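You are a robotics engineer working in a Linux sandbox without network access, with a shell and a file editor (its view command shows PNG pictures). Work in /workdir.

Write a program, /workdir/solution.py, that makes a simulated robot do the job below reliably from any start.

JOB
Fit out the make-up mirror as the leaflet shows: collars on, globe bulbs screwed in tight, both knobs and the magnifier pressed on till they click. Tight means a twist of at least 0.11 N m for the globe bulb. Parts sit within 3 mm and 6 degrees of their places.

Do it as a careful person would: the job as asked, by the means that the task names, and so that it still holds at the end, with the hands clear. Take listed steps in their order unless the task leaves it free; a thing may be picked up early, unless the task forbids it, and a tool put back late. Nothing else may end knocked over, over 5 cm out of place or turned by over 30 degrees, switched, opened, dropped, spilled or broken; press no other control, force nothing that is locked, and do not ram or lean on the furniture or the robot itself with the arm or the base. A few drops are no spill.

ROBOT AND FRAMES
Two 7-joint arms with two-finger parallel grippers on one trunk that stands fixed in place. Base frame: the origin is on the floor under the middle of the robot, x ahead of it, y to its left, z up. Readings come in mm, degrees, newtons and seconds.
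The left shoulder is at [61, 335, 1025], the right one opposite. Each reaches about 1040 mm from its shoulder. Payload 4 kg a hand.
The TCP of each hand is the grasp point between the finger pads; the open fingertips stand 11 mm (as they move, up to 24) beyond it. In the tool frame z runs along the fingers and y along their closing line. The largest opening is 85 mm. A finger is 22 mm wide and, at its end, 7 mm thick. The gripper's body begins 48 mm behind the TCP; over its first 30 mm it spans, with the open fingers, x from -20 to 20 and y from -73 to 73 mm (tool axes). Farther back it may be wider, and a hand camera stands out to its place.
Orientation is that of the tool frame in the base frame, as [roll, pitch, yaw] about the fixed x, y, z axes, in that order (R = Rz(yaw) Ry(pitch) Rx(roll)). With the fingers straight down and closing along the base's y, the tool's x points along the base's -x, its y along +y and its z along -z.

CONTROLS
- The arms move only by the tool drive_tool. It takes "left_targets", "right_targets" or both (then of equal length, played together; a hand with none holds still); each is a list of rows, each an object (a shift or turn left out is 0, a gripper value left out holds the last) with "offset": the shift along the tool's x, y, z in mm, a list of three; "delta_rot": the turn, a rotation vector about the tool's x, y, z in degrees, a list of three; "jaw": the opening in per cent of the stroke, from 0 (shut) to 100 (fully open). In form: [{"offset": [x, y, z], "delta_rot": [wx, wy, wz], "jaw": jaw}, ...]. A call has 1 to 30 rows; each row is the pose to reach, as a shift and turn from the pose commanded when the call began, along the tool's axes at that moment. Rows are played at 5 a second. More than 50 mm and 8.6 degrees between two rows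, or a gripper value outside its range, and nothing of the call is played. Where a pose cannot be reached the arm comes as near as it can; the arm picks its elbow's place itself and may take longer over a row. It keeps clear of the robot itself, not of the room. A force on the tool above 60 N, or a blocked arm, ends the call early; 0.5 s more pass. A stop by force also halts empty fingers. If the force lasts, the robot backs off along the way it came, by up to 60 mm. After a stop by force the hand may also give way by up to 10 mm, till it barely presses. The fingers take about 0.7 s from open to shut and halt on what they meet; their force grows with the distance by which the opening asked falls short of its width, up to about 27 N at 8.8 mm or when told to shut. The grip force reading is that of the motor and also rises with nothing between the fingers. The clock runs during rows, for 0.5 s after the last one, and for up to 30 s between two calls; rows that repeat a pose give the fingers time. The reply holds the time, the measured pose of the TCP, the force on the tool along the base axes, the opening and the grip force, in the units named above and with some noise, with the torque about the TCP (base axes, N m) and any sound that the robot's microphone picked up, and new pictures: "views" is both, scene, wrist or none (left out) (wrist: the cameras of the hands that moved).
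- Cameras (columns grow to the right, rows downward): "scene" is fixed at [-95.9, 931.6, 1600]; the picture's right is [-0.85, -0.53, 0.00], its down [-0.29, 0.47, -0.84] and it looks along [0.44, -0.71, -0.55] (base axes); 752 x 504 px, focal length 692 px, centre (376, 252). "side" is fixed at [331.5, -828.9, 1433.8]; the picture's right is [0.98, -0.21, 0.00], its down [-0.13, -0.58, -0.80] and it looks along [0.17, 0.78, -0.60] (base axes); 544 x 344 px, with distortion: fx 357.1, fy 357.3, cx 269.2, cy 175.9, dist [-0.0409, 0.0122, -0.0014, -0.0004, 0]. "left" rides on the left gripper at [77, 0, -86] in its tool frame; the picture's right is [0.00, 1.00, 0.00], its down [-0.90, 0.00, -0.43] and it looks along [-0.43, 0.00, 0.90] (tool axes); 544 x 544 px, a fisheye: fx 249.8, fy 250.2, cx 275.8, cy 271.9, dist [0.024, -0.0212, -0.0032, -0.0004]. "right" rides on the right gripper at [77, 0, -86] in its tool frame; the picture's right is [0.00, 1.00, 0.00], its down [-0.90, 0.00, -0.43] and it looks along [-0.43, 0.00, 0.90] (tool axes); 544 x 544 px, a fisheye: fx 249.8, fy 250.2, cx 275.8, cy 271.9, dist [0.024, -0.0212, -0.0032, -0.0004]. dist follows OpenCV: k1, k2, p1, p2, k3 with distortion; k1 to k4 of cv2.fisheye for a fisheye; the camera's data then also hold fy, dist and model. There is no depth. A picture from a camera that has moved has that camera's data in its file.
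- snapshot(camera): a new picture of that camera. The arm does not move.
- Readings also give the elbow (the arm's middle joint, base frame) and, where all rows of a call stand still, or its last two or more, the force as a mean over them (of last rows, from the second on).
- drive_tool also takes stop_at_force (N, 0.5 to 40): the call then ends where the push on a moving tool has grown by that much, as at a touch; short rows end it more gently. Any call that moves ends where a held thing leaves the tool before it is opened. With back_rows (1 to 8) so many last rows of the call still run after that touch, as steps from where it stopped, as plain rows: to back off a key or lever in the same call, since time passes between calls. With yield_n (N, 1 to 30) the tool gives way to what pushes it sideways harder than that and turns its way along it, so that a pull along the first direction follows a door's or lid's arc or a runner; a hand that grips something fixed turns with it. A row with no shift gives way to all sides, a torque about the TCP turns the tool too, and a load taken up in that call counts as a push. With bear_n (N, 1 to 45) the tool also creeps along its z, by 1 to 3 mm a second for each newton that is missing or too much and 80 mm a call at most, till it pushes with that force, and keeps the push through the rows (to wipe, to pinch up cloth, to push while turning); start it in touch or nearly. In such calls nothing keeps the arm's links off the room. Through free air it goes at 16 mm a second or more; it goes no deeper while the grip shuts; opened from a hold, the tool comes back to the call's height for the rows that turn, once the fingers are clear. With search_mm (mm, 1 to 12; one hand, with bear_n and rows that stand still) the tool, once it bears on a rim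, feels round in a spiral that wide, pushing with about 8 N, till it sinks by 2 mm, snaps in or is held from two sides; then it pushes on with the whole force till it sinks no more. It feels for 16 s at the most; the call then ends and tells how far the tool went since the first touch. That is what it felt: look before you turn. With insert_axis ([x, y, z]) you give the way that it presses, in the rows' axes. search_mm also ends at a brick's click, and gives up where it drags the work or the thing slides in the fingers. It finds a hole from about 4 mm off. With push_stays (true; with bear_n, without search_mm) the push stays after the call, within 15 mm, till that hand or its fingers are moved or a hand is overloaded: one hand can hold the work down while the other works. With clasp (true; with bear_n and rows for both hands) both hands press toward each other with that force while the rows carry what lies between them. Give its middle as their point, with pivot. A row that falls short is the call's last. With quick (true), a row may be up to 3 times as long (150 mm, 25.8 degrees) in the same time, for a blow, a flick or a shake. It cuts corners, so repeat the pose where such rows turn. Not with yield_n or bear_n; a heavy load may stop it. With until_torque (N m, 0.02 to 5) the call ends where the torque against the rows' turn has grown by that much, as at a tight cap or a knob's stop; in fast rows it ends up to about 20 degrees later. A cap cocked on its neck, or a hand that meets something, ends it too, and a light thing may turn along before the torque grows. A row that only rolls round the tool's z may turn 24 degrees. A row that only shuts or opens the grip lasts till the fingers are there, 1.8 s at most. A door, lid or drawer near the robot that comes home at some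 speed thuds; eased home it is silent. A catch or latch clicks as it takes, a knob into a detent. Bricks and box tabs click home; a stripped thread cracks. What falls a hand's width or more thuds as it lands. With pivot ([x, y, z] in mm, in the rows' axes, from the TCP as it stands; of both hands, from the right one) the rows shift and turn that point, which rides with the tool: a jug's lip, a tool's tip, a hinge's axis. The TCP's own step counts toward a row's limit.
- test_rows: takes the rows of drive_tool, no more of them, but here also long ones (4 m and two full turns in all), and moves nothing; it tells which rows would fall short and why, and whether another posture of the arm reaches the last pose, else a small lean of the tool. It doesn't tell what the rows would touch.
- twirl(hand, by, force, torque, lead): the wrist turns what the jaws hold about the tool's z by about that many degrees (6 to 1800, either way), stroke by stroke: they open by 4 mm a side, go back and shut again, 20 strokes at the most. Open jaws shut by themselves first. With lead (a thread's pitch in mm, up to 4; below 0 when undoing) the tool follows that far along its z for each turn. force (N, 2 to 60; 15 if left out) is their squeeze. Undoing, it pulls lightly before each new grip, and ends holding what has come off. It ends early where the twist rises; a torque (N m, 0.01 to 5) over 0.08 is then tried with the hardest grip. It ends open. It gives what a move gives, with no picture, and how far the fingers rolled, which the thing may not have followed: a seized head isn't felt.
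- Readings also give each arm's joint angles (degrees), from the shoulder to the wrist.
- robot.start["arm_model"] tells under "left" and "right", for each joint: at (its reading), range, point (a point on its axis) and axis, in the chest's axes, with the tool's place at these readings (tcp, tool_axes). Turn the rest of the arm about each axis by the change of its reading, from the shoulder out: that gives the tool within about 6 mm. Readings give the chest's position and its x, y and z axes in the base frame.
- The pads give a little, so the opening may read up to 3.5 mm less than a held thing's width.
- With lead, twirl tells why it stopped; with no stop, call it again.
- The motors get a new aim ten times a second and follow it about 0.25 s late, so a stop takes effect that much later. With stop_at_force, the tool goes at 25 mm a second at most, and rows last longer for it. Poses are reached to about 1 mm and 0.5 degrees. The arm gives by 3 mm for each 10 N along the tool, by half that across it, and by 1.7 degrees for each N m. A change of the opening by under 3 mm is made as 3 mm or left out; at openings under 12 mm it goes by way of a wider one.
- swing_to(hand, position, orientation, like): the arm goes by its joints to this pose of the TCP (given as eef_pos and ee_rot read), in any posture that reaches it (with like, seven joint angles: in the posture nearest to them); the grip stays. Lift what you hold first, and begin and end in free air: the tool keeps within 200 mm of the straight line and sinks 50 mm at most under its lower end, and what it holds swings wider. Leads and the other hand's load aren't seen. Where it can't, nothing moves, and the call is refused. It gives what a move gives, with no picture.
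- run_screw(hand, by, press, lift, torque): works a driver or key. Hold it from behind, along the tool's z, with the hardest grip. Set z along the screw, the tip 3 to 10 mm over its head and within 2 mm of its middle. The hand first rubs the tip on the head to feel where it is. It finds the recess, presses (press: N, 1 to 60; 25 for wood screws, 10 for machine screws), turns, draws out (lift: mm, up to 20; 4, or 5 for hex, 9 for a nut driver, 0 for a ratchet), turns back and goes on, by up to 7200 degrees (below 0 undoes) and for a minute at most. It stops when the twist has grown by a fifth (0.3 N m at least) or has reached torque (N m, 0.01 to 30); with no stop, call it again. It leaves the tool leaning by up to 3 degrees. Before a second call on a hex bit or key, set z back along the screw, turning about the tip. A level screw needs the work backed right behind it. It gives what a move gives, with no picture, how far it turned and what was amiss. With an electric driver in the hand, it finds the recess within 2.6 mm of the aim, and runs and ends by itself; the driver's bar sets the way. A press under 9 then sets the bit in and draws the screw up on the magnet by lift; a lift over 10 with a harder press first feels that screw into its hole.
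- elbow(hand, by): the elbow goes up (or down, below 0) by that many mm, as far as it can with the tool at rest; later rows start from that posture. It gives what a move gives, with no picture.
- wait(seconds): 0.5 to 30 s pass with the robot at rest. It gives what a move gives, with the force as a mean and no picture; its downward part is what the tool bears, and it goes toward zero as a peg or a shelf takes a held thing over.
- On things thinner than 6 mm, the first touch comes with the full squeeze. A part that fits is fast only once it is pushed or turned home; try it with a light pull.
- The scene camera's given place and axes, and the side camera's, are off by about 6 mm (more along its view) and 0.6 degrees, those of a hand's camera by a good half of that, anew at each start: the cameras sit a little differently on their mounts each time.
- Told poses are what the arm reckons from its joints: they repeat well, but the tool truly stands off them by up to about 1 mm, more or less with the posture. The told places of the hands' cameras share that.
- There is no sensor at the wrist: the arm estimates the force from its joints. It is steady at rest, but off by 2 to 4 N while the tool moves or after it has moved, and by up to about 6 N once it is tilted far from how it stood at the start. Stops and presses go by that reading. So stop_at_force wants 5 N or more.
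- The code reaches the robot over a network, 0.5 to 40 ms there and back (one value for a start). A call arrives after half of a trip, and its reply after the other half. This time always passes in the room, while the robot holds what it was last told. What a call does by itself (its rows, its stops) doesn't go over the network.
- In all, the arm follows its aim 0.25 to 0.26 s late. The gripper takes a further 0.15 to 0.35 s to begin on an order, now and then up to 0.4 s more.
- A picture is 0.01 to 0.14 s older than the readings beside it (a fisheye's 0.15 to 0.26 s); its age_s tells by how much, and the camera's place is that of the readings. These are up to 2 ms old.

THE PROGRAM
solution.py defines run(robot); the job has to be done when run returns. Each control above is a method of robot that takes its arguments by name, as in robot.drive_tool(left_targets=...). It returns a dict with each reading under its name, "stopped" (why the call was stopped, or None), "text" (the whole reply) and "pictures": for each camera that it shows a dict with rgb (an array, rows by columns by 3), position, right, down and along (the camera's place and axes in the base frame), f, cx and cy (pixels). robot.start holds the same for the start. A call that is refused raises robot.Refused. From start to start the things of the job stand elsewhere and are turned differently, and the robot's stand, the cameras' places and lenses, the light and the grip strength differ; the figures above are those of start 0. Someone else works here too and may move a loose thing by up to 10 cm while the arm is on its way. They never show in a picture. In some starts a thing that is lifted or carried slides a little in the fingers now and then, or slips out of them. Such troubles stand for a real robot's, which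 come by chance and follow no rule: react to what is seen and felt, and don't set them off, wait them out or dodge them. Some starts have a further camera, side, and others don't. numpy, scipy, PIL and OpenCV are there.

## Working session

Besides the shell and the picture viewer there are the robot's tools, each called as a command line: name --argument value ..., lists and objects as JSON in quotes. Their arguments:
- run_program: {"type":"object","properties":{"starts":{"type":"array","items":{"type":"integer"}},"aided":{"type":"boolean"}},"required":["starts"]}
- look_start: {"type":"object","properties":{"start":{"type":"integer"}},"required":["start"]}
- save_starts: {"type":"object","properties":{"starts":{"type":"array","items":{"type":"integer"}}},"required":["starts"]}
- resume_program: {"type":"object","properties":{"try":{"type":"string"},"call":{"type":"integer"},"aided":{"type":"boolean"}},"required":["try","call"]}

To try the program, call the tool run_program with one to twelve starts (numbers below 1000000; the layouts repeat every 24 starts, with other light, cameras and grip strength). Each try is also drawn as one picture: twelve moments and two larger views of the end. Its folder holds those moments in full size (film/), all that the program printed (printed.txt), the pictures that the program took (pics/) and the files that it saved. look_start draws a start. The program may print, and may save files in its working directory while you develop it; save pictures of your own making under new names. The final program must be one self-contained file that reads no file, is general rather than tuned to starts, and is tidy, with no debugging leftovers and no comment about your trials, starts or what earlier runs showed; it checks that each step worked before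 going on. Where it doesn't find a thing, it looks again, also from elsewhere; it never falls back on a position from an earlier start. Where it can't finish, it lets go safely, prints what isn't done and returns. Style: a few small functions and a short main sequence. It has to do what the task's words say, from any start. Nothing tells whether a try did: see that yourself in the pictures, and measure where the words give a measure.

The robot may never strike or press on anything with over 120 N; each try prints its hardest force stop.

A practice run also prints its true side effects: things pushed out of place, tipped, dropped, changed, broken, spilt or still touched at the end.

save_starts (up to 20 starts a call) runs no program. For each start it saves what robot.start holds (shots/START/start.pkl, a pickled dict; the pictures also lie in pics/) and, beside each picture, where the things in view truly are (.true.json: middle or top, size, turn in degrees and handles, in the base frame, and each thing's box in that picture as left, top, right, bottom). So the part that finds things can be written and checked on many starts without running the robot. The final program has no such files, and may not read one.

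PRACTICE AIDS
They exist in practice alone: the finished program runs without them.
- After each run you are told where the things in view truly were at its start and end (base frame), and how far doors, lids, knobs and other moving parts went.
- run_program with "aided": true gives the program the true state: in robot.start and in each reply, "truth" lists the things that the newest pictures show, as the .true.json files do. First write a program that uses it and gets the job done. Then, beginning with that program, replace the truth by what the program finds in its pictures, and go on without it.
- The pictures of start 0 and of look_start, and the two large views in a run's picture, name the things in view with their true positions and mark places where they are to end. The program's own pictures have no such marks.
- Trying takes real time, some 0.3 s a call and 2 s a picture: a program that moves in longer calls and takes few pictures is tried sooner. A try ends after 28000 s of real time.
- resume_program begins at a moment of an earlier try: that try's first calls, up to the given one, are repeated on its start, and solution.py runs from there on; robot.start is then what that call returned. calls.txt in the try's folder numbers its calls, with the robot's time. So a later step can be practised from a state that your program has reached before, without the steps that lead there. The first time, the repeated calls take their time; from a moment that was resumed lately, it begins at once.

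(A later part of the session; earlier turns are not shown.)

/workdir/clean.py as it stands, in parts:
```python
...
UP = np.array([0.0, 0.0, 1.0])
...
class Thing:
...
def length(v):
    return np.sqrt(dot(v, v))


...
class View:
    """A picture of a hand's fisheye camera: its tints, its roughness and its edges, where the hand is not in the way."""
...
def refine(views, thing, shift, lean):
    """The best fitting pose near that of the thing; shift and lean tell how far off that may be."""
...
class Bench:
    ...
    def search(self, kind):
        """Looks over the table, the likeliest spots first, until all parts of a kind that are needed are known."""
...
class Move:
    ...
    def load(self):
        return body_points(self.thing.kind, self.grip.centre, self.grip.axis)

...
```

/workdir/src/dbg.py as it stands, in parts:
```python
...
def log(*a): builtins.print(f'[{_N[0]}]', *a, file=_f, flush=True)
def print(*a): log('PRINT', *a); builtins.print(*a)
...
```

```bash
cd /workdir; cat src/dbg.py; cat mk.sh lg.sh; ls; ls runs
```

```text
# ======================= development wrapper
import builtins, pickle, time, traceback, functools
_f = open('out.txt', 'w'); _LOG = []; _N = [0]; _T = [None]
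np.set_printoptions(precision=1, suppress=True, linewidth=200)
def log(*a): builtins.print(f'[{_N[0]}]', *a, file=_f, flush=True)
def print(*a): log('PRINT', *a); builtins.print(*a)
def _s(x):
    if isinstance(x, Thing): return f'<{x.kind} {x.centre} tilt {angle(x.axis, UP):.0f} az {bearing(x.axis):.0f} s {x.score:.2f}>'
    if isinstance(x, Grip): return f'<grip tilt {x.tilt} w {x.width} c {x.cost:.1f}>'
    if isinstance(x, Arm): return x.side
    if isinstance(x, Move): return _s((x.thing, x.arm, x.grip, x.pick[1], x.put[1]))
    if isinstance(x, Place): return f'{x.kind}{x.spot[:2]}'
    if isinstance(x, (list, tuple)): return '(' + ', '.join(_s(y) for y in x) + ')'
    if isinstance(x, np.ndarray) and x.shape == (3, 3): return f'R(lean {angle(x[:,2], -UP):.0f} to {bearing(x[:,2]):.0f} yaw {bearing(turn(-swing(-UP, x[:,2])) @ x[:,0]):.0f})'
    if isinstance(x, (View, Job, Relief)): return ''
    if isinstance(x, (float, np.floating)): return f'{x:.2f}'
    return str(x)
class _Robot:
    def __init__(s, r): s.r = r; s.start = r.start; s.Refused = r.Refused
    def __getattr__(s, name):
        def call(**k):
            _N[0] += 1
            try: r = getattr(s.r, name)(**k)
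            except s.r.Refused as e: log('REFUSED', name, e); raise
            if 'truth' in r and r['truth']: _T[0] = r['truth']
            opts = {a: b for a, b in k.items() if not a.endswith('_targets') and a not in ('insert_axis', 'like', 'camera')}
            side = k.get('hand') or ('left' if 'left_targets' in k else 'right')
            extra = [l for l in r['text'].split('\n') if l and not l.startswith(('clock', 'left_', 'right_', 'chest', 'left joints', 'right joints', 'truth'))] if name not in ('snapshot',) else []
            if name not in ('snapshot', 'test_rows'):
                log('   .', name[:5], side[0], len(k.get(side + '_targets', [])), opts or '', 't', r['clock'], r[side + '_eef_pos'], 'w', r[side + '_width'], 'F', np.array(r[side + '_force']), 'Mz', r[side + '_moment'][2], 'q', np.array(r[side + '_joint angles']).round().astype(int), *(['!!'] + extra if extra else []))
            elif name == 'test_rows': log('   . test', r['text'])
            return r
        return call
def _trace(owner, name):
    f = getattr(owner, name) if owner else globals()[name]
    @functools.wraps(f)
    def g(*a, **k):
        log('>', name, *[_s(x) for x in a if not isinstance(x, (View, Job, Relief))])
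        r = f(*a, **k)
        if name == 'scan': log('<', name, 'pic', len(_LOG) - 2, *['\n      ' + _s(t) for t in a[0].loose if length((t.centre - a[1])[:2]) < 135])
        elif r is not None: log('<', name, _s(r))
        return r
    setattr(owner, name, g) if owner else globals().__setitem__(name, g)
for _o in (Bench, Job):
    for _n in list(vars(_o)):
        if callable(getattr(_o, _n)) and not _n.startswith('_') and _n not in ('relief', 'use', 'plan', 'search', 'let_go', 'fitted', 'marks', 'parts', 'is_loose', 'note', 'take', 'look_at_mirror', 'choose', 'calibrate', 'line_up', 'insert', 'route', 'sits', 'track', 'overview', 'detour'): _trace(_o, _n)
_register = register
def register(views, marks, pose, mount, leeway):
    r = _register(views, marks, pose, mount, leeway)
    log('  register', [v.idx for v in views], r[0], 'moved', r[0] - pose, 'n', r[2], r[1] if len(views) > 1 else '')
    return r
_tinit = Trouble.__init__
def _tinit2(s, *a): _tinit(s, *a); log('TROUBLE', *a)
Trouble.__init__ = _tinit2
_look = Arm.look
def _look2(s):
    v = _look(s)
    _LOG.append(dict(n=_N[0], side=s.side, pic={k: x for k, x in v.picture.items() if k != 'rgb'}, png=cv2.imencode('.png', v.picture['rgb'])[1], mount=s.mount.copy(), p=s.position.copy(), R=s.rotation.copy(), width=s.width, truth=_T[0], fits=[]))
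    v.idx = len(_LOG) - 1
    return v
Arm.look = _look2
_refine = refine
def refine(views, thing, shift, lean, shape=None):
    r = _refine(views, thing, shift, lean)
    import sys
    who = sys._getframe(1).f_code.co_name
    if who not in ('find', 'register', '<listcomp>'):
        for v in views: _LOG[v.idx]['fits'].append((shape or thing.kind, r.centre, r.axis))
        tr = ''
        if _T[0]:
            c = r.centre - (12 * r.axis if thing.kind == 'bulb' else 0)
            t = min([t for t in _T[0] if thing.kind in t['name']] or _T[0], key=lambda t: length(np.array(t['centre']) - c)); tr = f"truth-seen {np.array(t['centre']) - c} tilt {t['tilt']}"
        log('  refine', who, shape or '', 'pic', [v.idx for v in views], _s(r), 'moved', r.centre - thing.centre, f'{angle(r.axis, thing.axis):.1f}', tr)
    return r
_with_axis = with_axis
def with_axis(views, thing, pose):
    r = _with_axis(views, thing, pose)
    for v in views: _LOG[v.idx]['fits'].append(('stem' if r.kind == 'bulb' and r.axis[2] < 1 else r.kind, r.centre, r.axis))
    return r
_run = run
def run(robot):
    t0 = time.time()
    try: _run(_Robot(robot))
    except Exception: log(traceback.format_exc()); builtins.print(traceback.format_exc()[-400:])
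    finally: pickle.dump(_LOG, open('log.pkl', 'wb')); log('real', round(time.time() - t0), 'cpu', round(time.process_time()))
#!/bin/bash
cd /workdir; cat src/p[1-9]_*.py > clean.py
if [ "$1" = final ]; then cp clean.py solution.py; else cat clean.py src/dbg.py $@ > solution.py; fi
python -m pyflakes clean.py 2>/dev/null; python -c "import clean"; wc -l clean.py
#!/bin/bash
# lg.sh RUN [from to] [all]
f=$(ls -d runs/${1/:/_start} runs/$1_* 2>/dev/null | head -1)/out.txt
awk -F'[][]' -v a=${2:-0} -v b=${3:-99999} '/^\[/{n=$2} n>=a && n<=b' $f | if [ -n "$4" ]; then cat; else grep -v '    \. '; fi | sed 's/  */ /g; s/; the commanded pose is now the measured one//; s/ tilt 0 az 0//g' | cut -c1-${W:-230}
b1.py
b2.py
b3.py
b4.py
b5.py
b6.py
b7.py
b8.py
base.py
bench.pkl
cal.pkl
cal0.npy
clean.py
ex1.py
ex2.py
ex3.py
ex4.py
ex5.py
ex6.py
ex7.py
ex8.py
g1.py
g2.py
g3.py
g4.py
geo.py
lay.py
lg.sh
lm.py
mk.sh
mkbench.py
mont.py
pics
rp.py
runs
sh1.py
shots
solution.py
src
src_v1
src_v2
start0
t1.py
t2.pkl
t2.py
t3.py
t4.py
t5.py
t6.py
t7.py
t8.py
t9.pkl
t9.py
tab.py
v
vt.py
z1.py
z2.py
z3.py
z4.py
003_start0
004_start0
005_start0
006_start0
007_start0
008_start0
009_start0
010_start1
010_start23
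011_start10
011_start11
011_start14
011_start18
011_start2
011_start20
011_start3
011_start4
011_start5
011_start7
011_start8
011_start9
012_start0
013_start0
014_start0
015_start0
016_start0
016_start1
016_start14
016_start2
016_start5
016_start8
017_start25
017_start27
017_start31
017_start32
017_start33
017_start34
017_start44
017_start45
```

```bash
cd /workdir; W=260 ./lg.sh 017:25 0 140 | head -90; cat z2.py
```

```text
[0] > find_mirror
[22] register [1, 2, 3] [724.9 -80.5 0. ] moved [-0.1 6.5 1. ] n 18 [ 4.2 -1.2 1.3 -0.4 -0.6 -0.1]
[40] register [4, 5, 6] [725.4 -80.8 -0.2] moved [ 0.5 -0.4 -0.3] n 17 [-1.5 -0.9 1.6 -0.1 -0.3 -0.1]
[40] > complete magnifier(-98, 0)
[40] > put_on magnifier(-98, 0)
[40] > scan [641.5 199.5 820. ]
[49] < scan pic 7 
 <collar [615.1 133.9 811.3] s 0.69> 
 <collar [615.3 199.3 811. ] s 0.68> 
 <collar [673.5 189. 811.4] s 0.67> 
 <collar [680.1 133.8 811.8] s 0.66> 
 <collar [745.7 198.6 811.5] s 0.64> 
 <knob [755.6 268.5 813.5] s 0.58> 
 <magnifier [683.2 269.4 813.6] s 0.51>
[49] > scan [683.2 269.4 813.6]
[58] < scan pic 9 
 <collar [615.4 199.8 812.6] s 0.68> 
 <collar [673.2 189.4 811.8] s 0.67> 
 <collar [745.5 198.9 811.9] s 0.66> 
 <collar [679.8 134.9 812.9] s 0.65> 
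 <magnifier [682.7 269.2 814.8] s 0.59> 
 <knob [768.8 323.2 811.8] tilt 14 az 98 s 0.58> 
 <knob [755.8 268.9 813.6] s 0.53>
[58] > pick (<magnifier [682.7 269.2 814.8] s 0.59>, left, <grip tilt 15 w 52 c 0.1>, R(lean 15 to -10 yaw -10), R(lean 15 to -40 yaw -40))
[63] refine pick pic [11] <magnifier [682.5 269.9 814.8] s 0.61> moved [-0.2 0.7 0. ] 0.0 truth-seen [-0.5 0.1 0.2] tilt 0
[70] register [12] [725.5 -81. -0.2] moved [ 0. -0.2 -0. ] n 4 
[70] refine line_up pic [12] <magnifier [594.2 -52.6 860.9] tilt 2 az 49 s 0.25> moved [ 1. -1. -0.2] 2.0 truth-seen [-0.2 1.6 -4.9] tilt 0
[80] register [13] [725.5 -81.3 -0.3] moved [ 0. -0.2 -0.1] n 5 
[80] refine line_up pic [13] <magnifier [594.9 -53.8 879.5] tilt 6 az 91 s 0.27> moved [ 1.2 -2.6 -0.2] 6.1 truth-seen [-0.9 2.8 -5.5] tilt 0
[88] register [14] [725.4 -81. -0.3] moved [-0.1 0.3 0. ] n 5 
[88] refine line_up pic [14] <magnifier [592.6 -52.3 880.5] tilt 4 az 4 s 0.25> moved [ 0.2 -1.1 -0.2] 3.9 truth-seen [ 0.4 1.3 -5.5] tilt 1
[93] TROUBLE the magnifier did not go in
[93] > recover magnifier(-98, 0)
[93] > free_hands
[94] > set_down (<magnifier [682.7 269.2 814.8] s 0.59>, left, <grip tilt 15 w 52 c 0.1>, R(lean 15 to -10 yaw -10), R(lean 15 to -40 yaw -40)) ([680.9 269.5 836.4], R(lean 15 to -10 yaw -10)) <magnifier [682.7 269.2 814.8] s 0.59>
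[117] register [15, 16, 17] [725.5 -80.4 -0.2] moved [0.1 0.5 0. ] n 17 [-1. -0.7 1.6 -0.1 -0.4 -0.1]
[117] > scan [624.5 -78.7 825. ]
[128] < scan pic 18 
 <magnifier [624.3 -80.7 836. ] tilt 13 az -123 s 0.44>
[128] > scan [627.5 -80.1 843. ]
[137] < scan pic 20 
 <magnifier [625.2 -80.9 835.5] tilt 20 az -145 s 0.45>
[137] > put_on magnifier(-98, 0)
[137] > scan [625.2 -80.9 835.5]
import re,sys,glob,numpy as np
for f in sorted(glob.glob(f'runs/{sys.argv[1]}_*/out.txt')):
    L=open(f).read().split('\n'); print(f)
    for i,l in enumerate(L):
        if 'refine line_up' in l and sys.argv[2] in l:
            out=[]; prev=None; z0=None
            for m in L[i+1:i+14]:
                if '    . ' not in m: break
                p=np.array(eval(re.search(r't [\d.]+ (\[.*?\])',m)[1]))
                if 'stop_at' in m or 'bear_n' in m:
                    if z0 is None: z0=prev
                    d=p-z0; out.append(('S' if 'bear_n' in m else 'L')+f"{-d[2]:.1f}"+(f"~{np.hypot(*d[:2]):.0f}" if 'bear_n' in m else '')+('!' if 'stopped' in m or 'Stopped' in m else '')+('*' if 'heard' in m else ''))
                prev=p
            print('  ',l.split()[0],re.search(r's ([\d.-]+)>',l)[1],l[l.index('moved'):][:90].replace('  ',' '),' '.join(out))
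```

```bash
cd /workdir; W=200 ./lg.sh 017:25 58 100 all | cut -c1-230; python z2.py 017 magn; python z2.py 017 knob
```

```text
[58] < scan pic 9 
 <collar [615.4 199.8 812.6] s 0.68> 
 <collar [673.2 189.4 811.8] s 0.67> 
 <collar [745.5 198.9 811.9] s 0.66> 
 <collar [679.8 134.9 812.9] s 0.65> 
 <magnifier [682.7 269.2 814.8] s 0.59> 
 <knob [768.8 323.2 811.8] tilt 14 az 98 s 0.58> 
 <knob [755.8 268.9 813.6] s 0.53>
[58] > pick (<magnifier [682.7 269.2 814.8] s 0.59>, left, <grip tilt 15 w 52 c 0.1>, R(lean 15 to -10 yaw -10), R(lean 15 to -40 yaw -40))
[59] . drive l 1 t 90.7 [579.3, 340.6, 935.1] w 64.5 F [-0.8 0.2 -0.1] Mz 0.0 q [-8 25 -8 98 2 42 7]
[60] . drive l 4 t 92.1 [680.9, 269.5, 935.5] w 64.5 F [-0.7 0.3 -0.7] Mz 0.12 q [ 1 38 -7 76 4 52 2]
[61] . drive l 3 t 93.2 [680.7, 269.9, 881.4] w 64.5 F [-0.1 0.7 -0.1] Mz -0.02 q [ 1 41 -6 80 4 44 2]
[62] . drive l 1 t 93.9 [680.8, 269.8, 881.5] w 64.5 F [-0.1 0.7 0. ] Mz -0.04 q [ 1 41 -6 80 4 44 2]
[63] refine pick pic [11] <magnifier [682.5 269.9 814.8] s 0.61> moved [-0.2 0.7 0. ] 0.0 truth-seen [-0.5 0.1 0.2] tilt 0
[64] . drive l 2 t 94.9 [681.4, 269.4, 861.0] w 64.5 F [-0.1 1.7 0.8] Mz 0.18 q [ 1 43 -6 82 4 41 2]
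[65] . drive l 20 {'stop_at_force': 10} t 99.5 [680.9, 269.7, 837.0] w 64.5 F [-1.5 1. 0.2] Mz 0.03 q [ 1 44 -6 83 5 38 2]
[66] . drive l 1 t 101.1 [680.6, 269.8, 837.0] w 51.5 F [0.5 0.1 0. ] Mz 0.05 q [ 1 45 -6 82 5 38 2]
[67] . drive l 3 t 102.3 [680.9, 269.4, 883.7] w 51.1 F [-1. 1.1 -0.9] Mz -0.09 q [ 1 41 -6 80 4 45 2]
[68] . drive l 9 t 104.6 [591.7, -51.1, 882.3] w 51.1 F [ 0. 0.8 -0.1] Mz 0.03 q [ 28 45 -13 72 11 48 -3]
[69] . drive l 1 t 105.3 [591.7, -50.5, 882.7] w 51.1 F [ 0.2 0.9 -0.4] Mz 0.02 q [ 28 45 -13 72 11 48 -3]
[70] register [12] [725.5 -81. -0.2] moved [ 0. -0.2 -0. ] n 4 
[70] refine line_up pic [12] <magnifier [594.2 -52.6 860.9] tilt 2 az 49 s 0.25> moved [ 1. -1. -0.2] 2.0 truth-seen [-0.2 1.6 -4.9] tilt 0
[71] . drive l 2 t 106.5 [625.0, -77.9, 881.9] w 51.1 F [-1.2 0.3 0.4] Mz -0.02 q [ 30 51 -12 60 11 55 -2]
[72] . drive l 2 t 107.4 [625.4, -79.5, 876.8] w 51.1 F [ 0. -0.2 0.3] Mz 0.1 q [ 30 52 -12 60 11 54 -2]
[73] . drive l 2 t 108.3 [624.9, -78.1, 875.8] w 51.1 F [-1. 0.8 -0.2] Mz 0.21 q [ 30 51 -12 61 11 54 -2]
[74] . drive l 20 {'stop_at_force': 6} t 111.6 [625.3, -78.9, 871.6] w 51.1 F [0. 0.3 2.2] Mz 0.21 q [ 30 52 -12 61 11 53 -2] !! stopped in row 14 (left hand): the force on the tool changed by as much
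[75] . drive l 10 {'bear_n': 9, 'search_mm': 5} t 128.7 [624.6, -79.7, 871.6] w 51.1 F [2. 3.7 7.4] Mz 0.16 q [ 31 51 -12 62 11 52 -3] !! the left tool went since the first touch: [-0.7, -0.7, -0.1]
[76] . drive l 2 t 129.7 [619.7, -82.8, 893.9] w 51.1 F [-1.3 0.3 0.1] Mz 0.1 q [ 31 50 -12 60 11 55 -3]
[77] . drive l 2 t 130.6 [624.2, -80.1, 901.8] w 51.1 F [-0.8 -0.3 0.1] Mz 0.13 q [ 31 50 -12 59 11 57 -3]
[78] . drive l 2 t 131.5 [592.3, -49.9, 901.4] w 51.1 F [ 0.8 -1.3 0.3] Mz 0.01 q [ 28 44 -13 72 10 50 -1]
[79] . drive l 1 t 132.3 [592.3, -49.9, 901.3] w 51.1 F [ 0.8 -1.4 0.4] Mz 0.0 q [ 28 44 -13 72 10 50 -1]
[80] register [13] [725.5 -81.3 -0.3] moved [ 0. -0.2 -0.1] n 5 
[80] refine line_up pic [13] <magnifier [594.9 -53.8 879.5] tilt 6 az 91 s 0.27> moved [ 1.2 -2.6 -0.2] 6.1 truth-seen [-0.9 2.8 -5.5] tilt 0
[81] . drive l 2 t 133.6 [625.0, -78.9, 901.5] w 51.1 F [-1.2 0.5 -0.2] Mz -0.01 q [ 34 53 -10 52 13 65 -3]
[82] . drive l 2 t 134.5 [625.5, -79.3, 875.7] w 51.1 F [ 0.6 0.7 -1.2] Mz 0.01 q [34 54 -9 54 13 62 -3]
[83] . drive l 20 {'stop_at_force': 6} t 137.2 [625.3, -80.8, 873.6] w 51.1 F [-0.1 0. 0.9] Mz 0.11 q [34 54 -9 54 13 61 -3] !! stopped in row 11 (left hand): the force on the tool changed by as much 
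[84] . drive l 10 {'bear_n': 9, 'search_mm': 5} t 144.7 [626.2, -82.1, 873.2] w 51.1 F [0.3 1. 0.3] Mz 0.0 q [ 34 55 -10 53 13 62 -2] !! the left tool went since the first touch: [0.9, -1.4, -0.6] sto
[85] . drive l 2 t 145.8 [627.4, -82.2, 902.8] w 51.1 F [-0.8 0.3 -0.2] Mz -0.11 q [ 34 54 -10 50 12 66 -2]
[86] . drive l 3 t 147.0 [590.8, -50.0, 901.8] w 51.1 F [-0.2 -1.4 -1.2] Mz 0.08 q [ 28 44 -12 71 10 51 -2]
[87] . drive l 1 t 147.7 [591.1, -50.1, 902.3] w 51.1 F [-0.4 -0.7 0.1] Mz 0.08 q [ 28 44 -12 71 10 51 -2]
[88] register [14] [725.4 -81. -0.3] moved [-0.1 0.3 0. ] n 5 
[88] refine line_up pic [14] <magnifier [592.6 -52.3 880.5] tilt 4 az 4 s 0.25> moved [ 0.2 -1.1 -0.2] 3.9 truth-seen [ 0.4 1.3 -5.5] tilt 1
[89] . drive l 2 t 148.9 [625.5, -78.6, 902.4] w 51.1 F [-1.2 -0.3 -0.4] Mz -0.03 q [ 30 50 -12 58 10 57 -1]
[90] . drive l 2 t 149.8 [626.3, -78.2, 875.4] w 51.1 F [-1.4 -0.2 0.4] Mz -0.07 q [ 30 52 -12 60 10 54 -1]
[91] . drive l 20 {'stop_at_force': 6} t 153.2 [625.9, -78.7, 871.7] w 51.1 F [-0.1 -0.4 1.5] Mz 0.01 q [ 30 52 -12 61 10 53 -1] !! stopped in row 14 (left hand): the force on the tool changed by as m
[92] . drive l 10 {'bear_n': 9, 'search_mm': 5} t 161.4 [624.7, -78.6, 871.6] w 51.1 F [ 0. -1.1 -0.2] Mz -0.08 q [ 30 51 -11 64 11 50 -2] !! the left tool went since the first touch: [-1.5, 0.2, 0.2]
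[93] . drive l 2 t 162.3 [624.5, -78.7, 901.9] w 51.1 F [-1.2 0.8 -0.2] Mz -0.03 q [ 30 49 -11 61 10 54 -2]
[93] TROUBLE the magnifier did not go in
[93] > recover magnifier(-98, 0)
[93] > free_hands
[94] . drive l 1 t 163.1 [624.5, -78.7, 901.6] w 51.1 F [-1.3 0.7 -0.3] Mz -0.02 q [ 30 49 -11 61 10 54 -2]
[94] > set_down (<magnifier [682.7 269.2 814.8] s 0.59>, left, <grip tilt 15 w 52 c 0.1>, R(lean 15 to -10 yaw -10), R(lean 15 to -40 yaw -40)) ([680.9 269.5 836.4], R(lean 15 to -10 yaw -10)) <magnif
[95] . drive l 9 t 166.2 [680.8, 269.6, 901.2] w 51.1 F [ 0.1 1.1 -0.3] Mz -0.12 q [ 1 40 -6 79 4 46 2]
[96] . drive l 3 t 167.3 [681.0, 269.2, 851.2] w 51.1 F [-0.6 1.2 1.1] Mz -0.09 q [ 1 43 -6 82 4 40 2]
[97] . drive l 20 {'stop_at_force': 6} t 171.4 [680.9, 269.7, 842.1] w 51.1 F [ 0. -0.2 1.8] Mz 0.14 q [ 1 44 -6 83 4 38 2] !! stopped in row 18 (left hand): the force on the tool changed by as much a
[98] . drive l 1 t 172.5 [681.2, 269.2, 841.9] w 63.2 F [-0.7 0.1 0.5] Mz -0.06 q [ 2 44 -6 82 4 39 2]
[99] . drive l 3 t 174.4 [681.4, 270.2, 885.9] w 63.2 F [-0.2 0.1 0.1] Mz 0.0 q [ 1 41 -6 80 4 45 3]
[100] . drive l 1 t 175.5 [681.5, 270.2, 885.9] w 75.3 F [-0.2 0.1 -0.3] Mz 0.01 q [ 1 41 -6 80 4 45 3]
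runs/017_start25/out.txt
   [70] 0.25 moved [ 1. -1. -0.2] 2.0 truth-seen [-0.2 1.6 -4.9] tilt 0 L4.2! S4.2~2
   [80] 0.27 moved [ 1.2 -2.6 -0.2] 6.1 truth-seen [-0.9 2.8 -5.5] tilt 0 L2.1! S2.5~3!
   [88] 0.25 moved [ 0.2 -1.1 -0.2] 3.9 truth-seen [ 0.4 1.3 -5.5] tilt 1 L3.7! S3.8~2!
runs/017_start27/out.txt
   [71] 0.46 moved [-0.6 0.6 -0.5] 1.4 truth-seen [-0.3 0.  1.1] tilt 0 L10.9 L13.6!*
runs/017_start31/out.txt
   [70] 0.43 moved [-1.1 0.1 0.1] 0.6 truth-seen [ 0.9 -0.2 0.6] tilt 0 L7.4! S9.6~2! L11.6!*
runs/017_start32/out.txt
   [69] 0.40 moved [-0.9 -0.4 -0.3] 0.9 truth-seen [ 0.4 -0.1 0.5] tilt 0 L9.0! L10.6!*
runs/017_start33/out.txt
   [70] 0.41 moved [ 0.2 -1.1 -0.5] 3.3 truth-seen [1.4 1.9 0. ] tilt 0 L10.2! L14.1!*
runs/017_start34/out.txt
   [68] 0.41 moved [-0. -0.5 -0.3] 1.6 truth-seen [ 0.5 -0.3 -0.1] tilt 0 L9.4 L10.7!*
runs/017_start44/out.txt
   [70] 0.46 moved [ 0.  1.4 -0.2] 2.8 truth-seen [-1.2 -0.1 0.9] tilt 3 L9.5! L11.6!*
runs/017_start45/out.txt
   [68] 0.45 moved [-0.4 -0.3 -0.9] 1.4 truth-seen [ 0.3 -0.1 0.2] tilt 0 L9.0! L10.4!*
runs/017_start25/out.txt
runs/017_start27/out.txt
   [103] 0.48 moved [-0.5 0.5 -0.1] 3.0 truth-seen [0.3 0.5 1.4] tilt 3 L15.1 L21.9!*
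   [136] 0.50 moved [ 0. -0.2 -0. ] 2.7 truth-seen [-0.1 0.9 0.1] tilt 0 L13.1! L14.6!*
runs/017_start31/out.txt
   [104] 0.49 moved [ 0.3 -0.8 -0.1] 1.4 truth-seen [-0.6 -0.6 0.4] tilt 3 L14.2 L19.2!*
   [136] 0.42 moved [ 0.2 -0.1 -0.1] 3.3 truth-seen [-0.8 0.2 -1.4] tilt 0 L13.2! L14.4!*
runs/017_start32/out.txt
   [102] 0.44 moved [-1. -0.9 -0.2] 1.1 truth-seen [ 0.4 -0.4 -1.2] tilt 0 L13.4! L14.5!*
   [135] 0.48 moved [-0.9 -0.5 -0.2] 2.3 truth-seen [ 0.9 0.1 -0.3] tilt 0 L13.5 L14.5!*
runs/017_start33/out.txt
   [102] 0.45 moved [-0.8 -0.5 -0.4] 1.6 truth-seen [ 1.1 0.7 -0.6] tilt 0 L13.2! L14.8!*
   [135] 0.47 moved [-0.7 0.5 -0.2] 1.3 truth-seen [0.7 0.2 0.7] tilt 1 L14.2! L16.0!*
runs/017_start34/out.txt
   [100] 0.40 moved [-0.2 -0.4 -0.2] 0.8 truth-seen [ 0.9 0.4 -1.5] tilt 1 L12.0 L13.4!*
   [134] 0.52 moved [-0.4 -0.3 -0.3] 2.0 truth-seen [ 0.4 0.3 -0.5] tilt 0 L13.4 L14.4!*
runs/017_start44/out.txt
   [103] 0.41 moved [ 0.3 1.6 -0.1] 3.3 truth-seen [-2. -0.6 0.7] tilt 0 L14.6 L15.7!*
   [136] 0.43 moved [ 0.5 1.5 -0.1] 1.5 truth-seen [-1.9 0.2 0.3] tilt 1 L14.4 L15.4!*
runs/017_start45/out.txt
   [101] 0.41 moved [-0.6 0.2 -0.2] 1.6 truth-seen [ 0.6 0.2 -0.3] tilt 1 L13.8 L15.0!*
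   [134] 0.50 moved [-0.3 -0.1 -0.1] 0.8 truth-seen [ 0. -0.1 -0.1] tilt 2 L13.8 L21.4!*
```

```bash
cd /workdir; python z2.py 017 collar; python z2.py 017 bulb
```

```text
runs/017_start25/out.txt
runs/017_start27/out.txt
   [170] 0.31 moved [ 0.1 -0.5 0.7] 10.2 truth-seen [ 0.9 0.5 -0.3] tilt 0 L13.8! S19.8~1! L20.0!
   [203] 0.32 moved [-0.  0.5 0.8] 4.0 truth-seen [ 0.1 0.4 -0.4] tilt 0 L20.2 L20.2!
   [236] 0.33 moved [-0.5 -0.1 0.1] 2.0 truth-seen [0.1 0. 0.2] tilt 1 L19.9 L19.9!
   [269] 0.31 moved [0.2 0.1 0.3] 7.6 truth-seen [-0.9 0.3 -0.4] tilt 0 L19.1 L19.9!
   [304] 0.29 moved [-0.6 -0.2 0.7] 5.5 truth-seen [-0.2 0.6 0.4] tilt 0 L19.6 L19.7!
   [337] 0.31 moved [-1.5 0.6 0.4] 10.2 truth-seen [0.7 0.7 1.3] tilt 0 L3.3! S19.2~1! L19.3!
runs/017_start31/out.txt
   [170] 0.36 moved [-0.7 -0.8 0.4] 6.5 truth-seen [ 0.9 0.5 -1.5] tilt 0 L18.6 L18.9!
   [204] 0.38 moved [-0.3 -0.3 0.3] 4.2 truth-seen [-0.2 -0. -0.2] tilt 1 L20.0 L20.2!
   [237] 0.33 moved [-0.1 -0.  0.1] 3.0 truth-seen [ 1. -0.1 1.4] tilt 0 L12.8! S21.7~1 L21.6!
   [272] 0.36 moved [ 0.9 -0.8 0.2] 8.7 truth-seen [-0.6 0.3 -0.1] tilt 0 L17.3! L18.9!
   [305] 0.36 moved [ 0.3 -0.4 0.3] 9.7 truth-seen [ 0.9 -0.6 0.4] tilt 6 L2.7! S18.7~2 L18.5!
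   [339] 0.38 moved [-0.2 0.4 0.1] 8.7 truth-seen [ 0.5 -0.8 -0.3] tilt 0 L4.9! S21.1~1! L21.2!
runs/017_start32/out.txt
   [170] 0.34 moved [-1.2 -1.2 0.2] 2.6 truth-seen [0.1 0.6 0.4] tilt 0 L20.6 L20.6!
   [203] 0.33 moved [-0.9 -0.9 0.2] 1.7 truth-seen [0.4 0.1 0.1] tilt 1 L20.6 L20.7!
   [234] 0.33 moved [-0. -0.9 0. ] 1.7 truth-seen [0.1 0.5 0.3] tilt 0 L20.9 L20.8!
   [267] 0.27 moved [-2.2 -0.6 0.1] 1.8 truth-seen [1.3 0.1 0.9] tilt 1 L21.0 L21.4!
   [300] 0.34 moved [-0.9 -0.8 0.5] 6.9 truth-seen [ 0.8 -0.3 -0.6] tilt 1 L19.0 L19.4!
   [333] 0.31 moved [-1. -1.4 0.3] 6.3 truth-seen [ 1.  1.1 -0.7] tilt 0 L2.1! S18.7~1! L18.7!
runs/017_start33/out.txt
   [178] 0.34 moved [-0.2 -0.8 0.7] 5.0 truth-seen [ 1.6 2.2 -0.1] tilt 0 L20.1 L20.1!
   [211] 0.37 moved [ 0.7 -1.  0.6] 2.6 truth-seen [ 0.7 1.7 -0.3] tilt 0 L19.1! L19.1!
   [244] 0.34 moved [-0.6 -0.8 0.2] 2.8 truth-seen [1. 1.6 0.4] tilt 0 L19.8 L19.9!
   [277] 0.31 moved [-0.8 0.2 0.3] 11.1 truth-seen [ 2. -0.  0.4] tilt 0 L2.6! S12.6~2!
   [285] 0.27 moved [-0.9 -0.5 0.5] 8.7 truth-seen [1.6 1.5 0.4] tilt 1 L14.2! S19.3~0! L19.3!
   [318] 0.32 moved [-1.3 0.  0.1] 1.9 truth-seen [1.3 0.9 0.5] tilt 0 L20.8 L21.0!
   [351] 0.34 moved [-1.7 0.1 0.1] 4.2 truth-seen [1.8 1.5 0.7] tilt 1 L20.1 L20.5!
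runs/017_start34/out.txt
   [168] 0.36 moved [-1.  0.1 0.2] 6.7 truth-seen [ 0.5 -0.4 0.1] tilt 0 L20.0 L20.5!
   [201] 0.35 moved [-0.5 -0.2 0.1] 3.7 truth-seen [0.3 0.4 0.4] tilt 1 L19.9 L20.0!
   [234] 0.36 moved [-0.2 -0.5 0.1] 2.8 truth-seen [ 0.9 0.5 -0.5] tilt 0 L19.3 L19.2!
   [267] 0.36 moved [-0. -0.6 0.3] 7.4 truth-seen [ 0.4 0.2 -0.2] tilt 1 L18.0 L18.7!
   [302] 0.36 moved [-1.  0.2 0.2] 14.4 truth-seen [ 0.5 -0.  0.4] tilt 1 L2.0! S16.9~1! L17.1!
   [394] 0.34 moved [0. 0.2 0.2] 7.8 truth-seen [ 0.4 -0.8 0.5] tilt 0 L15.4! L20.3!
runs/017_start44/out.txt
   [170] 0.33 moved [0.2 2.4 0.3] 7.9 truth-seen [-1.5 -1.5 1. ] tilt 0 L3.9! S18.6~1! L18.8!
   [206] 0.34 moved [0.3 2.4 0.1] 4.4 truth-seen [-1.3 -2.2 1.8] tilt 1 L21.6 L21.6!
   [239] 0.32 moved [-1.7 0.9 0.4] 4.2 truth-seen [0.2 0.2 2.8] tilt 0 L21.8 L22.1!
   [271] 0.31 moved [ 1.5 -0.  0.2] 10.3 truth-seen [-2.8 1.2 0.9] tilt 0 L13.0! S19.8~0! L19.9!
   [305] 0.34 moved [0. 1. 0.] 7.3 truth-seen [-1.3 0.4 2. ] tilt 0 L19.9 L21.9!
   [338] 0.31 moved [0.3 1.4 0.2] 7.8 truth-seen [-0.5 -0.3 1.1] tilt 1 L20.0 L21.0!
runs/017_start45/out.txt
   [169] 0.37 moved [0. 0.4 0.6] 1.0 truth-seen [-0.1 0.1 -1.6] tilt 0 L18.9 L19.0!
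   [202] 0.35 moved [ 0.6 -0.2 0. ] 6.9 truth-seen [ 0.9 -0.5 0.9] tilt 0 L20.4 L20.9!
   [235] 0.32 moved [-0.5 0.2 0.3] 3.6 truth-seen [ 1.1 -0.9 1.3] tilt 0 L6.8! S21.7~1! L21.7!
   [269] 0.38 moved [ 0.2 -1.6 0.2] 4.0 truth-seen [0.8 0.5 0.4] tilt 1 L21.0 L21.1!
   [302] 0.26 moved [ 0. -0.4 0.3] 6.6 truth-seen [0.6 0.5 1.3] tilt 0 L19.1 L19.6!
   [334] 0.34 moved [-0.6 0.  0.2] 6.5 truth-seen [ 0.6 -0.6 -0.6] tilt 0 L18.3 L18.8!
runs/017_start25/out.txt
runs/017_start27/out.txt
   [451] 0.24 moved [ 4.3 5.2 -0. ] 2.9 truth-seen [-4.8 -5.7 -1.2] tilt 3 L9.6 L9.8!
   [620] 0.35 moved [ 1.  0.3 -1.2] 4.1 truth-seen [-0.6 0.2 -0.2] tilt 2 L9.5! L9.5!
   [760] 0.42 moved [-0.3 -0.5 -0.7] 1.4 truth-seen [-0.4 0.5 -0.5] tilt 2 L10.0 L10.1!
   [873] 0.29 moved [-0.4 -0.7 -0.2] 0.9 truth-seen [ 0.  0. -0.3] tilt 0 L10.9 L10.9!
   [991] 0.28 moved [-0.9 -0.7 -0.2] 1.7 truth-seen [1.3 0.2 0.7] tilt 1 L10.9! L10.9!
   [1108] 0.30 moved [-1.5 -0.6 -0.4] 3.5 truth-seen [ 0.3 -0.5 0.5] tilt 0 L10.7 L10.7!
runs/017_start31/out.txt
   [431] 0.33 moved [9.9 2.9 0. ] 2.8 truth-seen [-9.8 -2.5 -1.5] tilt 2 L9.2! L9.3!
   [561] 0.29 moved [ 2.  0.1 -0.2] 3.3 truth-seen [-2.  1. -0.5] tilt 4 L8.8! L9.0!
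   [714] 0.37 moved [ 1.1 -0.1 -0.8] 1.1 truth-seen [-2. -0.1 -0. ] tilt 2 L10.5! L10.6!
   [827] 0.22 moved [-0.1 -0.9 -0.4] 3.6 truth-seen [-0.9 -0. -0.6] tilt 0 L9.4! L9.4!
   [941] 0.25 moved [-0.5 -1.3 -0.3] 2.3 truth-seen [-0.8 1.4 -0.7] tilt 0 L11.0! L11.0!
   [1050] 0.26 moved [-0.7 -1. -0.1] 1.7 truth-seen [ 0.2 0.4 -0.2] tilt 0 L10.3 L10.3!
runs/017_start32/out.txt
   [459] 0.08 moved [1. 2.9 0.1] 1.4 truth-seen [-2.3 -3.4 -1. ] tilt 2 L10.1 L10.1!
   [573] 0.28 moved [-0.4 -0.9 -0.6] 5.5 truth-seen [-1.2 2.4 0.4] tilt 3 L10.7 L10.7!
   [689] 0.23 moved [-0.1 -0.5 -0.5] 1.7 truth-seen [-0.6 0.7 -1.5] tilt 2 L9.7 L9.7!
   [805] 0.26 moved [ 0.1 -1.3 -0.4] 0.7 truth-seen [-0.4 1.7 0.2] tilt 1 L10.0 L10.0!
   [917] 0.22 moved [-0.3 -0.8 -0.5] 0.5 truth-seen [0.1 0.7 0.1] tilt 1 L9.4! L9.4!
   [1031] 0.29 moved [-1.1 -0.9 -0.6] 2.4 truth-seen [1.5 1.2 0.1] tilt 1 L10.4! L10.4!
runs/017_start33/out.txt
   [427] 0.28 moved [ 6.4 4.2 -0.2] 1.9 truth-seen [-8.6 -5.1 -1.2] tilt 4 L9.4 L9.5!
   [543] 0.28 moved [-1.6 -4.8 0.1] 9.1 truth-seen [2.5 3.9 1.6] tilt 2 L9.1! L9.4!
   [659] 0.31 moved [ 0.1 -0.8 -0.7] 2.7 truth-seen [-0.6 0.8 -0.9] tilt 1 L9.8! L9.8!
   [795] 0.22 moved [ 1.6 0.2 -1.2] 3.3 truth-seen [-2.4 0.7 -0.5] tilt 2 L9.6! L9.6!
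   [907] 0.29 moved [-0. -0.9 -0.1] 1.2 truth-seen [-1.1 1.1 -0.7] tilt 0 L10.0! L10.0!
   [1018] 0.32 moved [-0.7 -0.9 -0.1] 0.9 truth-seen [-0.5 0.6 -0.2] tilt 0 L10.2! L10.2!
runs/017_start34/out.txt
   [529] 0.25 moved [ 8.9 2.1 -0. ] 2.1 truth-seen [-9.6 -1.6 -1.3] tilt 2 L9.4! L9.4!
   [668] 0.26 moved [ 1.3 -0.6 -0.2] 2.1 truth-seen [-2.2 1.9 -0.5] tilt 2 L10.1 L10.1!
   [782] 0.27 moved [-0.4 -1.2 -0.8] 4.1 truth-seen [-0.4 -1.3 0.2] tilt 8 L3.0! S7.8~6
   [792] 0.36 moved [-0.4 -0.7 -1.3] 10.6 truth-seen [-0.8 1.5 0.4] tilt 9 L3.3! S7.9~8
   [801] 0.35 moved [-0.2 -1. -0.9] 4.3 truth-seen [-2.2 -0.8 0.1] tilt 11 L3.3! S18.9~16!
   [902] 0.37 moved [ 0.4 0.1 -1.3] 3.6 truth-seen [-2.1 0.1 0.2] tilt 2 L9.6 L9.6!
   [1016] 0.19 moved [ 0.6 -0. -0.8] 1.3 truth-seen [-2.3 1. -0.8] tilt 4 L9.8 L9.9!
   [1129] 0.23 moved [ 0.4 -0.1 -0.7] 3.4 truth-seen [-1.7 2. -0. ] tilt 1 L9.4! L9.4!
   [1239] 0.30 moved [-0.6 -0.8 -0.2] 2.9 truth-seen [-0.7 0.6 0.6] tilt 0 L11.5 L11.5!
runs/017_start44/out.txt
   [449] 0.27 moved [6.1 4.5 0.1] 1.5 truth-seen [-6.4 -5.  1.5] tilt 1 L10.8! L13.1!
   [562] 0.20 moved [ 1.4 0.4 -0.1] 1.5 truth-seen [-0.1 -1.1 1.3] tilt 3 L11.7! L11.8!
   [677] 0.25 moved [ 3.4 4.5 -0.1] 3.5 truth-seen [-4.2 -3.8 -0.6] tilt 3 L10.6! L10.6!
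   [792] 0.35 moved [ 0.5 0.2 -0.4] 4.3 truth-seen [-0.5 -0.9 -0. ] tilt 3 L7.8! S11.5~1 L11.5!
   [909] 0.25 moved [-0.8 -0.2 -0.3] 5.3 truth-seen [-0.3 1.2 0.1] tilt 1 L11.2! L11.2!
   [1022] 0.26 moved [-1.2 0.1 -0.3] 1.2 truth-seen [ 0.1 -0. -0.5] tilt 0 L9.8 L9.8!
runs/017_start45/out.txt
   [458] 0.28 moved [ 2.4 5.1 -0.1] 4.2 truth-seen [-1.5 -6.2 -1.7] tilt 3 L9.0 L8.9!
   [613] 0.29 moved [6. 5.7 0.2] 1.2 truth-seen [-5.6 -5.5 -1.5] tilt 2 L7.0! S9.7~2! L9.8!
   [734] 0.36 moved [ 0.5 -0.2 -1. ] 3.1 truth-seen [-1.2 -1.1 -0.2] tilt 4 L9.7 L9.7!
   [847] 0.23 moved [-0.6 -0.7 -0.4] 3.1 truth-seen [-0.2 0.6 -0.5] tilt 2 L9.8! L9.8!
   [958] 0.24 moved [ 0.4 -0.2 -0.7] 3.1 truth-seen [ 0.5 0.5 -0.4] tilt 1 L9.7 L9.7!
   [1070] 0.28 moved [-1. -0.6 0. ] 2.9 truth-seen [-0.1 1.  0.7] tilt 0 L11.1 L11.1!
```

```bash
cd /workdir; cat > b9.py <<'E'
import re,glob,pickle,sys,numpy as np,cv2
from clean import *
np.set_printoptions(precision=1,suppress=True,linewidth=200)
def vec(s): return np.array([float(x) for x in s.split()])
rows={}
for d in sorted(glob.glob('runs/017_*')+glob.glob('runs/016_*')):
    L=pickle.load(open(d+'/log.pkl','rb'))
    for l in open(d+'/out.txt'):
        m=re.search(r'refine line_up\s+(\w+ )?pic \[(\d+)\] <(\w+) \[(.*?)\].*moved \[(.*?)\]',l)
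        if not m or m[3]=='bulb': continue
        e=L[int(m[2])]; kind=m[3]
        if not e['truth']: continue
        nom=vec(m[4])-vec(m[5])
        t=min([t for t in e['truth'] if kind in t['name']],key=lambda t:length(np.array(t['centre'])-nom))
        c=np.array(t['centre'],float)
        if length(c-nom)>12: continue
        v=View(dict(e['pic'],rgb=cv2.imdecode(e['png'],1)),e['mount'],e['p'],e['R'],e['width'])
        r=[c-nom]
        for sh,le in [((2,2,.3),0),((2,2,2),0),((2,2,3),0),((2,2,2),3),((2,2,2),6)]:
            s=refine([v],Thing(kind,nom,UP),sh,le); r.append(c-s.centre)
        rows.setdefault(kind,[]).append(r)
        if length(c-nom)>3: print(d,kind,t['tilt'],*r)
for k,r in rows.items():
    r=np.array(r); print(k,len(r)); print(' mean',*r.mean(0)); print(' sd  ',*r.std(0)); print(' xy95',np.percentile(length(r[...,:2]),[50,90,100],axis=0).T.ravel())
E
python b9.py
```

```text
runs/016_start8 knob 0 [ 0.3 -0.8 -3. ] [ 0.7 -0.1 -2.6] [ 0.6 -0.7 -0.7] [ 0.6 -0.8 -0.6] [ 0.5 -0.6 -1.3] [ 0.5 -0.6 -1.4]
runs/017_start25 magnifier 0 [ 0.8  0.6 -5.1] [-0.5  1.1 -5.5] [0.3 0.5 1. ] [0.3 0.5 1.1] [0.3 0.7 0.8] [0.3 0.7 0.8]
runs/017_start25 magnifier 0 [ 0.3  0.2 -5.7] [-1.2  0.9 -6.1] [-0.3  0.2  1.1] [-0.2  0.2  1.2] [-0.1  0.3  0.7] [-0.1  0.3  0.8]
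runs/017_start25 magnifier 1 [ 0.6  0.2 -5.7] [-0.5  1.  -6.1] [0.2 0.4 0.6] [0.2 0.4 0.6] [0.5 0.4 0.8] [0.5 0.4 0.8]
runs/017_start44 collar 0 [-1.5  1.1  3.2] [0.1 0.3 2.7] [-2.3  0.2 -1.3] [-2.3  0.2 -1.4] [-1.3  0.4  0.4] [-1.4  0.3  0.2]
magnifier 16
 mean [-0.1  0.2 -1.1] [ 0.2  0.4 -0.7] [0.5 0.1 1.1] [0.5 0.1 1.1] [0.4 0.2 1. ] [0.4 0.2 1. ]
 sd   [0.7 0.5 2.2] [0.8 0.6 2.6] [0.7 0.5 0.3] [0.7 0.5 0.3] [0.7 0.5 0.4] [0.7 0.5 0.3]
 xy95 [0.8 1.4 1.8 1.  1.4 2.  0.8 1.3 2.1 0.8 1.3 2.1 0.8 1.2 2.2 0.8 1.2 2.2]
knob 26
 mean [-0.2  0.1 -0.4] [ 0.1  0.2 -0.2] [ 0.2 -0.1  0.8] [ 0.2 -0.1  0.9] [0.2 0.  0.7] [ 0.2 -0.   0.7]
 sd   [0.5 0.7 1.1] [0.7 0.5 1. ] [0.6 0.6 1.4] [0.7 0.6 1.4] [0.8 0.5 1. ] [0.8 0.5 1. ]
 xy95 [0.7 1.4 2.2 0.7 1.2 1.8 0.8 1.3 1.5 0.8 1.4 1.5 0.8 1.3 2.  0.8 1.3 2. ]
collar 79
 mean [-0.1  0.2  0.5] [0.3 0.6 0.3] [-0.2  0.7 -2.7] [-0.2  0.6 -2.9] [-0.   0.5 -2.1] [-0.   0.5 -2.1]
 sd   [0.7 0.6 0.7] [0.7 0.8 0.8] [0.8 0.7 1.4] [0.8 0.7 1.4] [0.7 0.7 1.4] [0.7 0.7 1.2]
 xy95 [0.7 1.6 2.1 1.  1.9 2.6 1.  1.9 2.8 1.  1.9 2.8 0.8 1.8 2.4 0.9 1.7 2.5]
```

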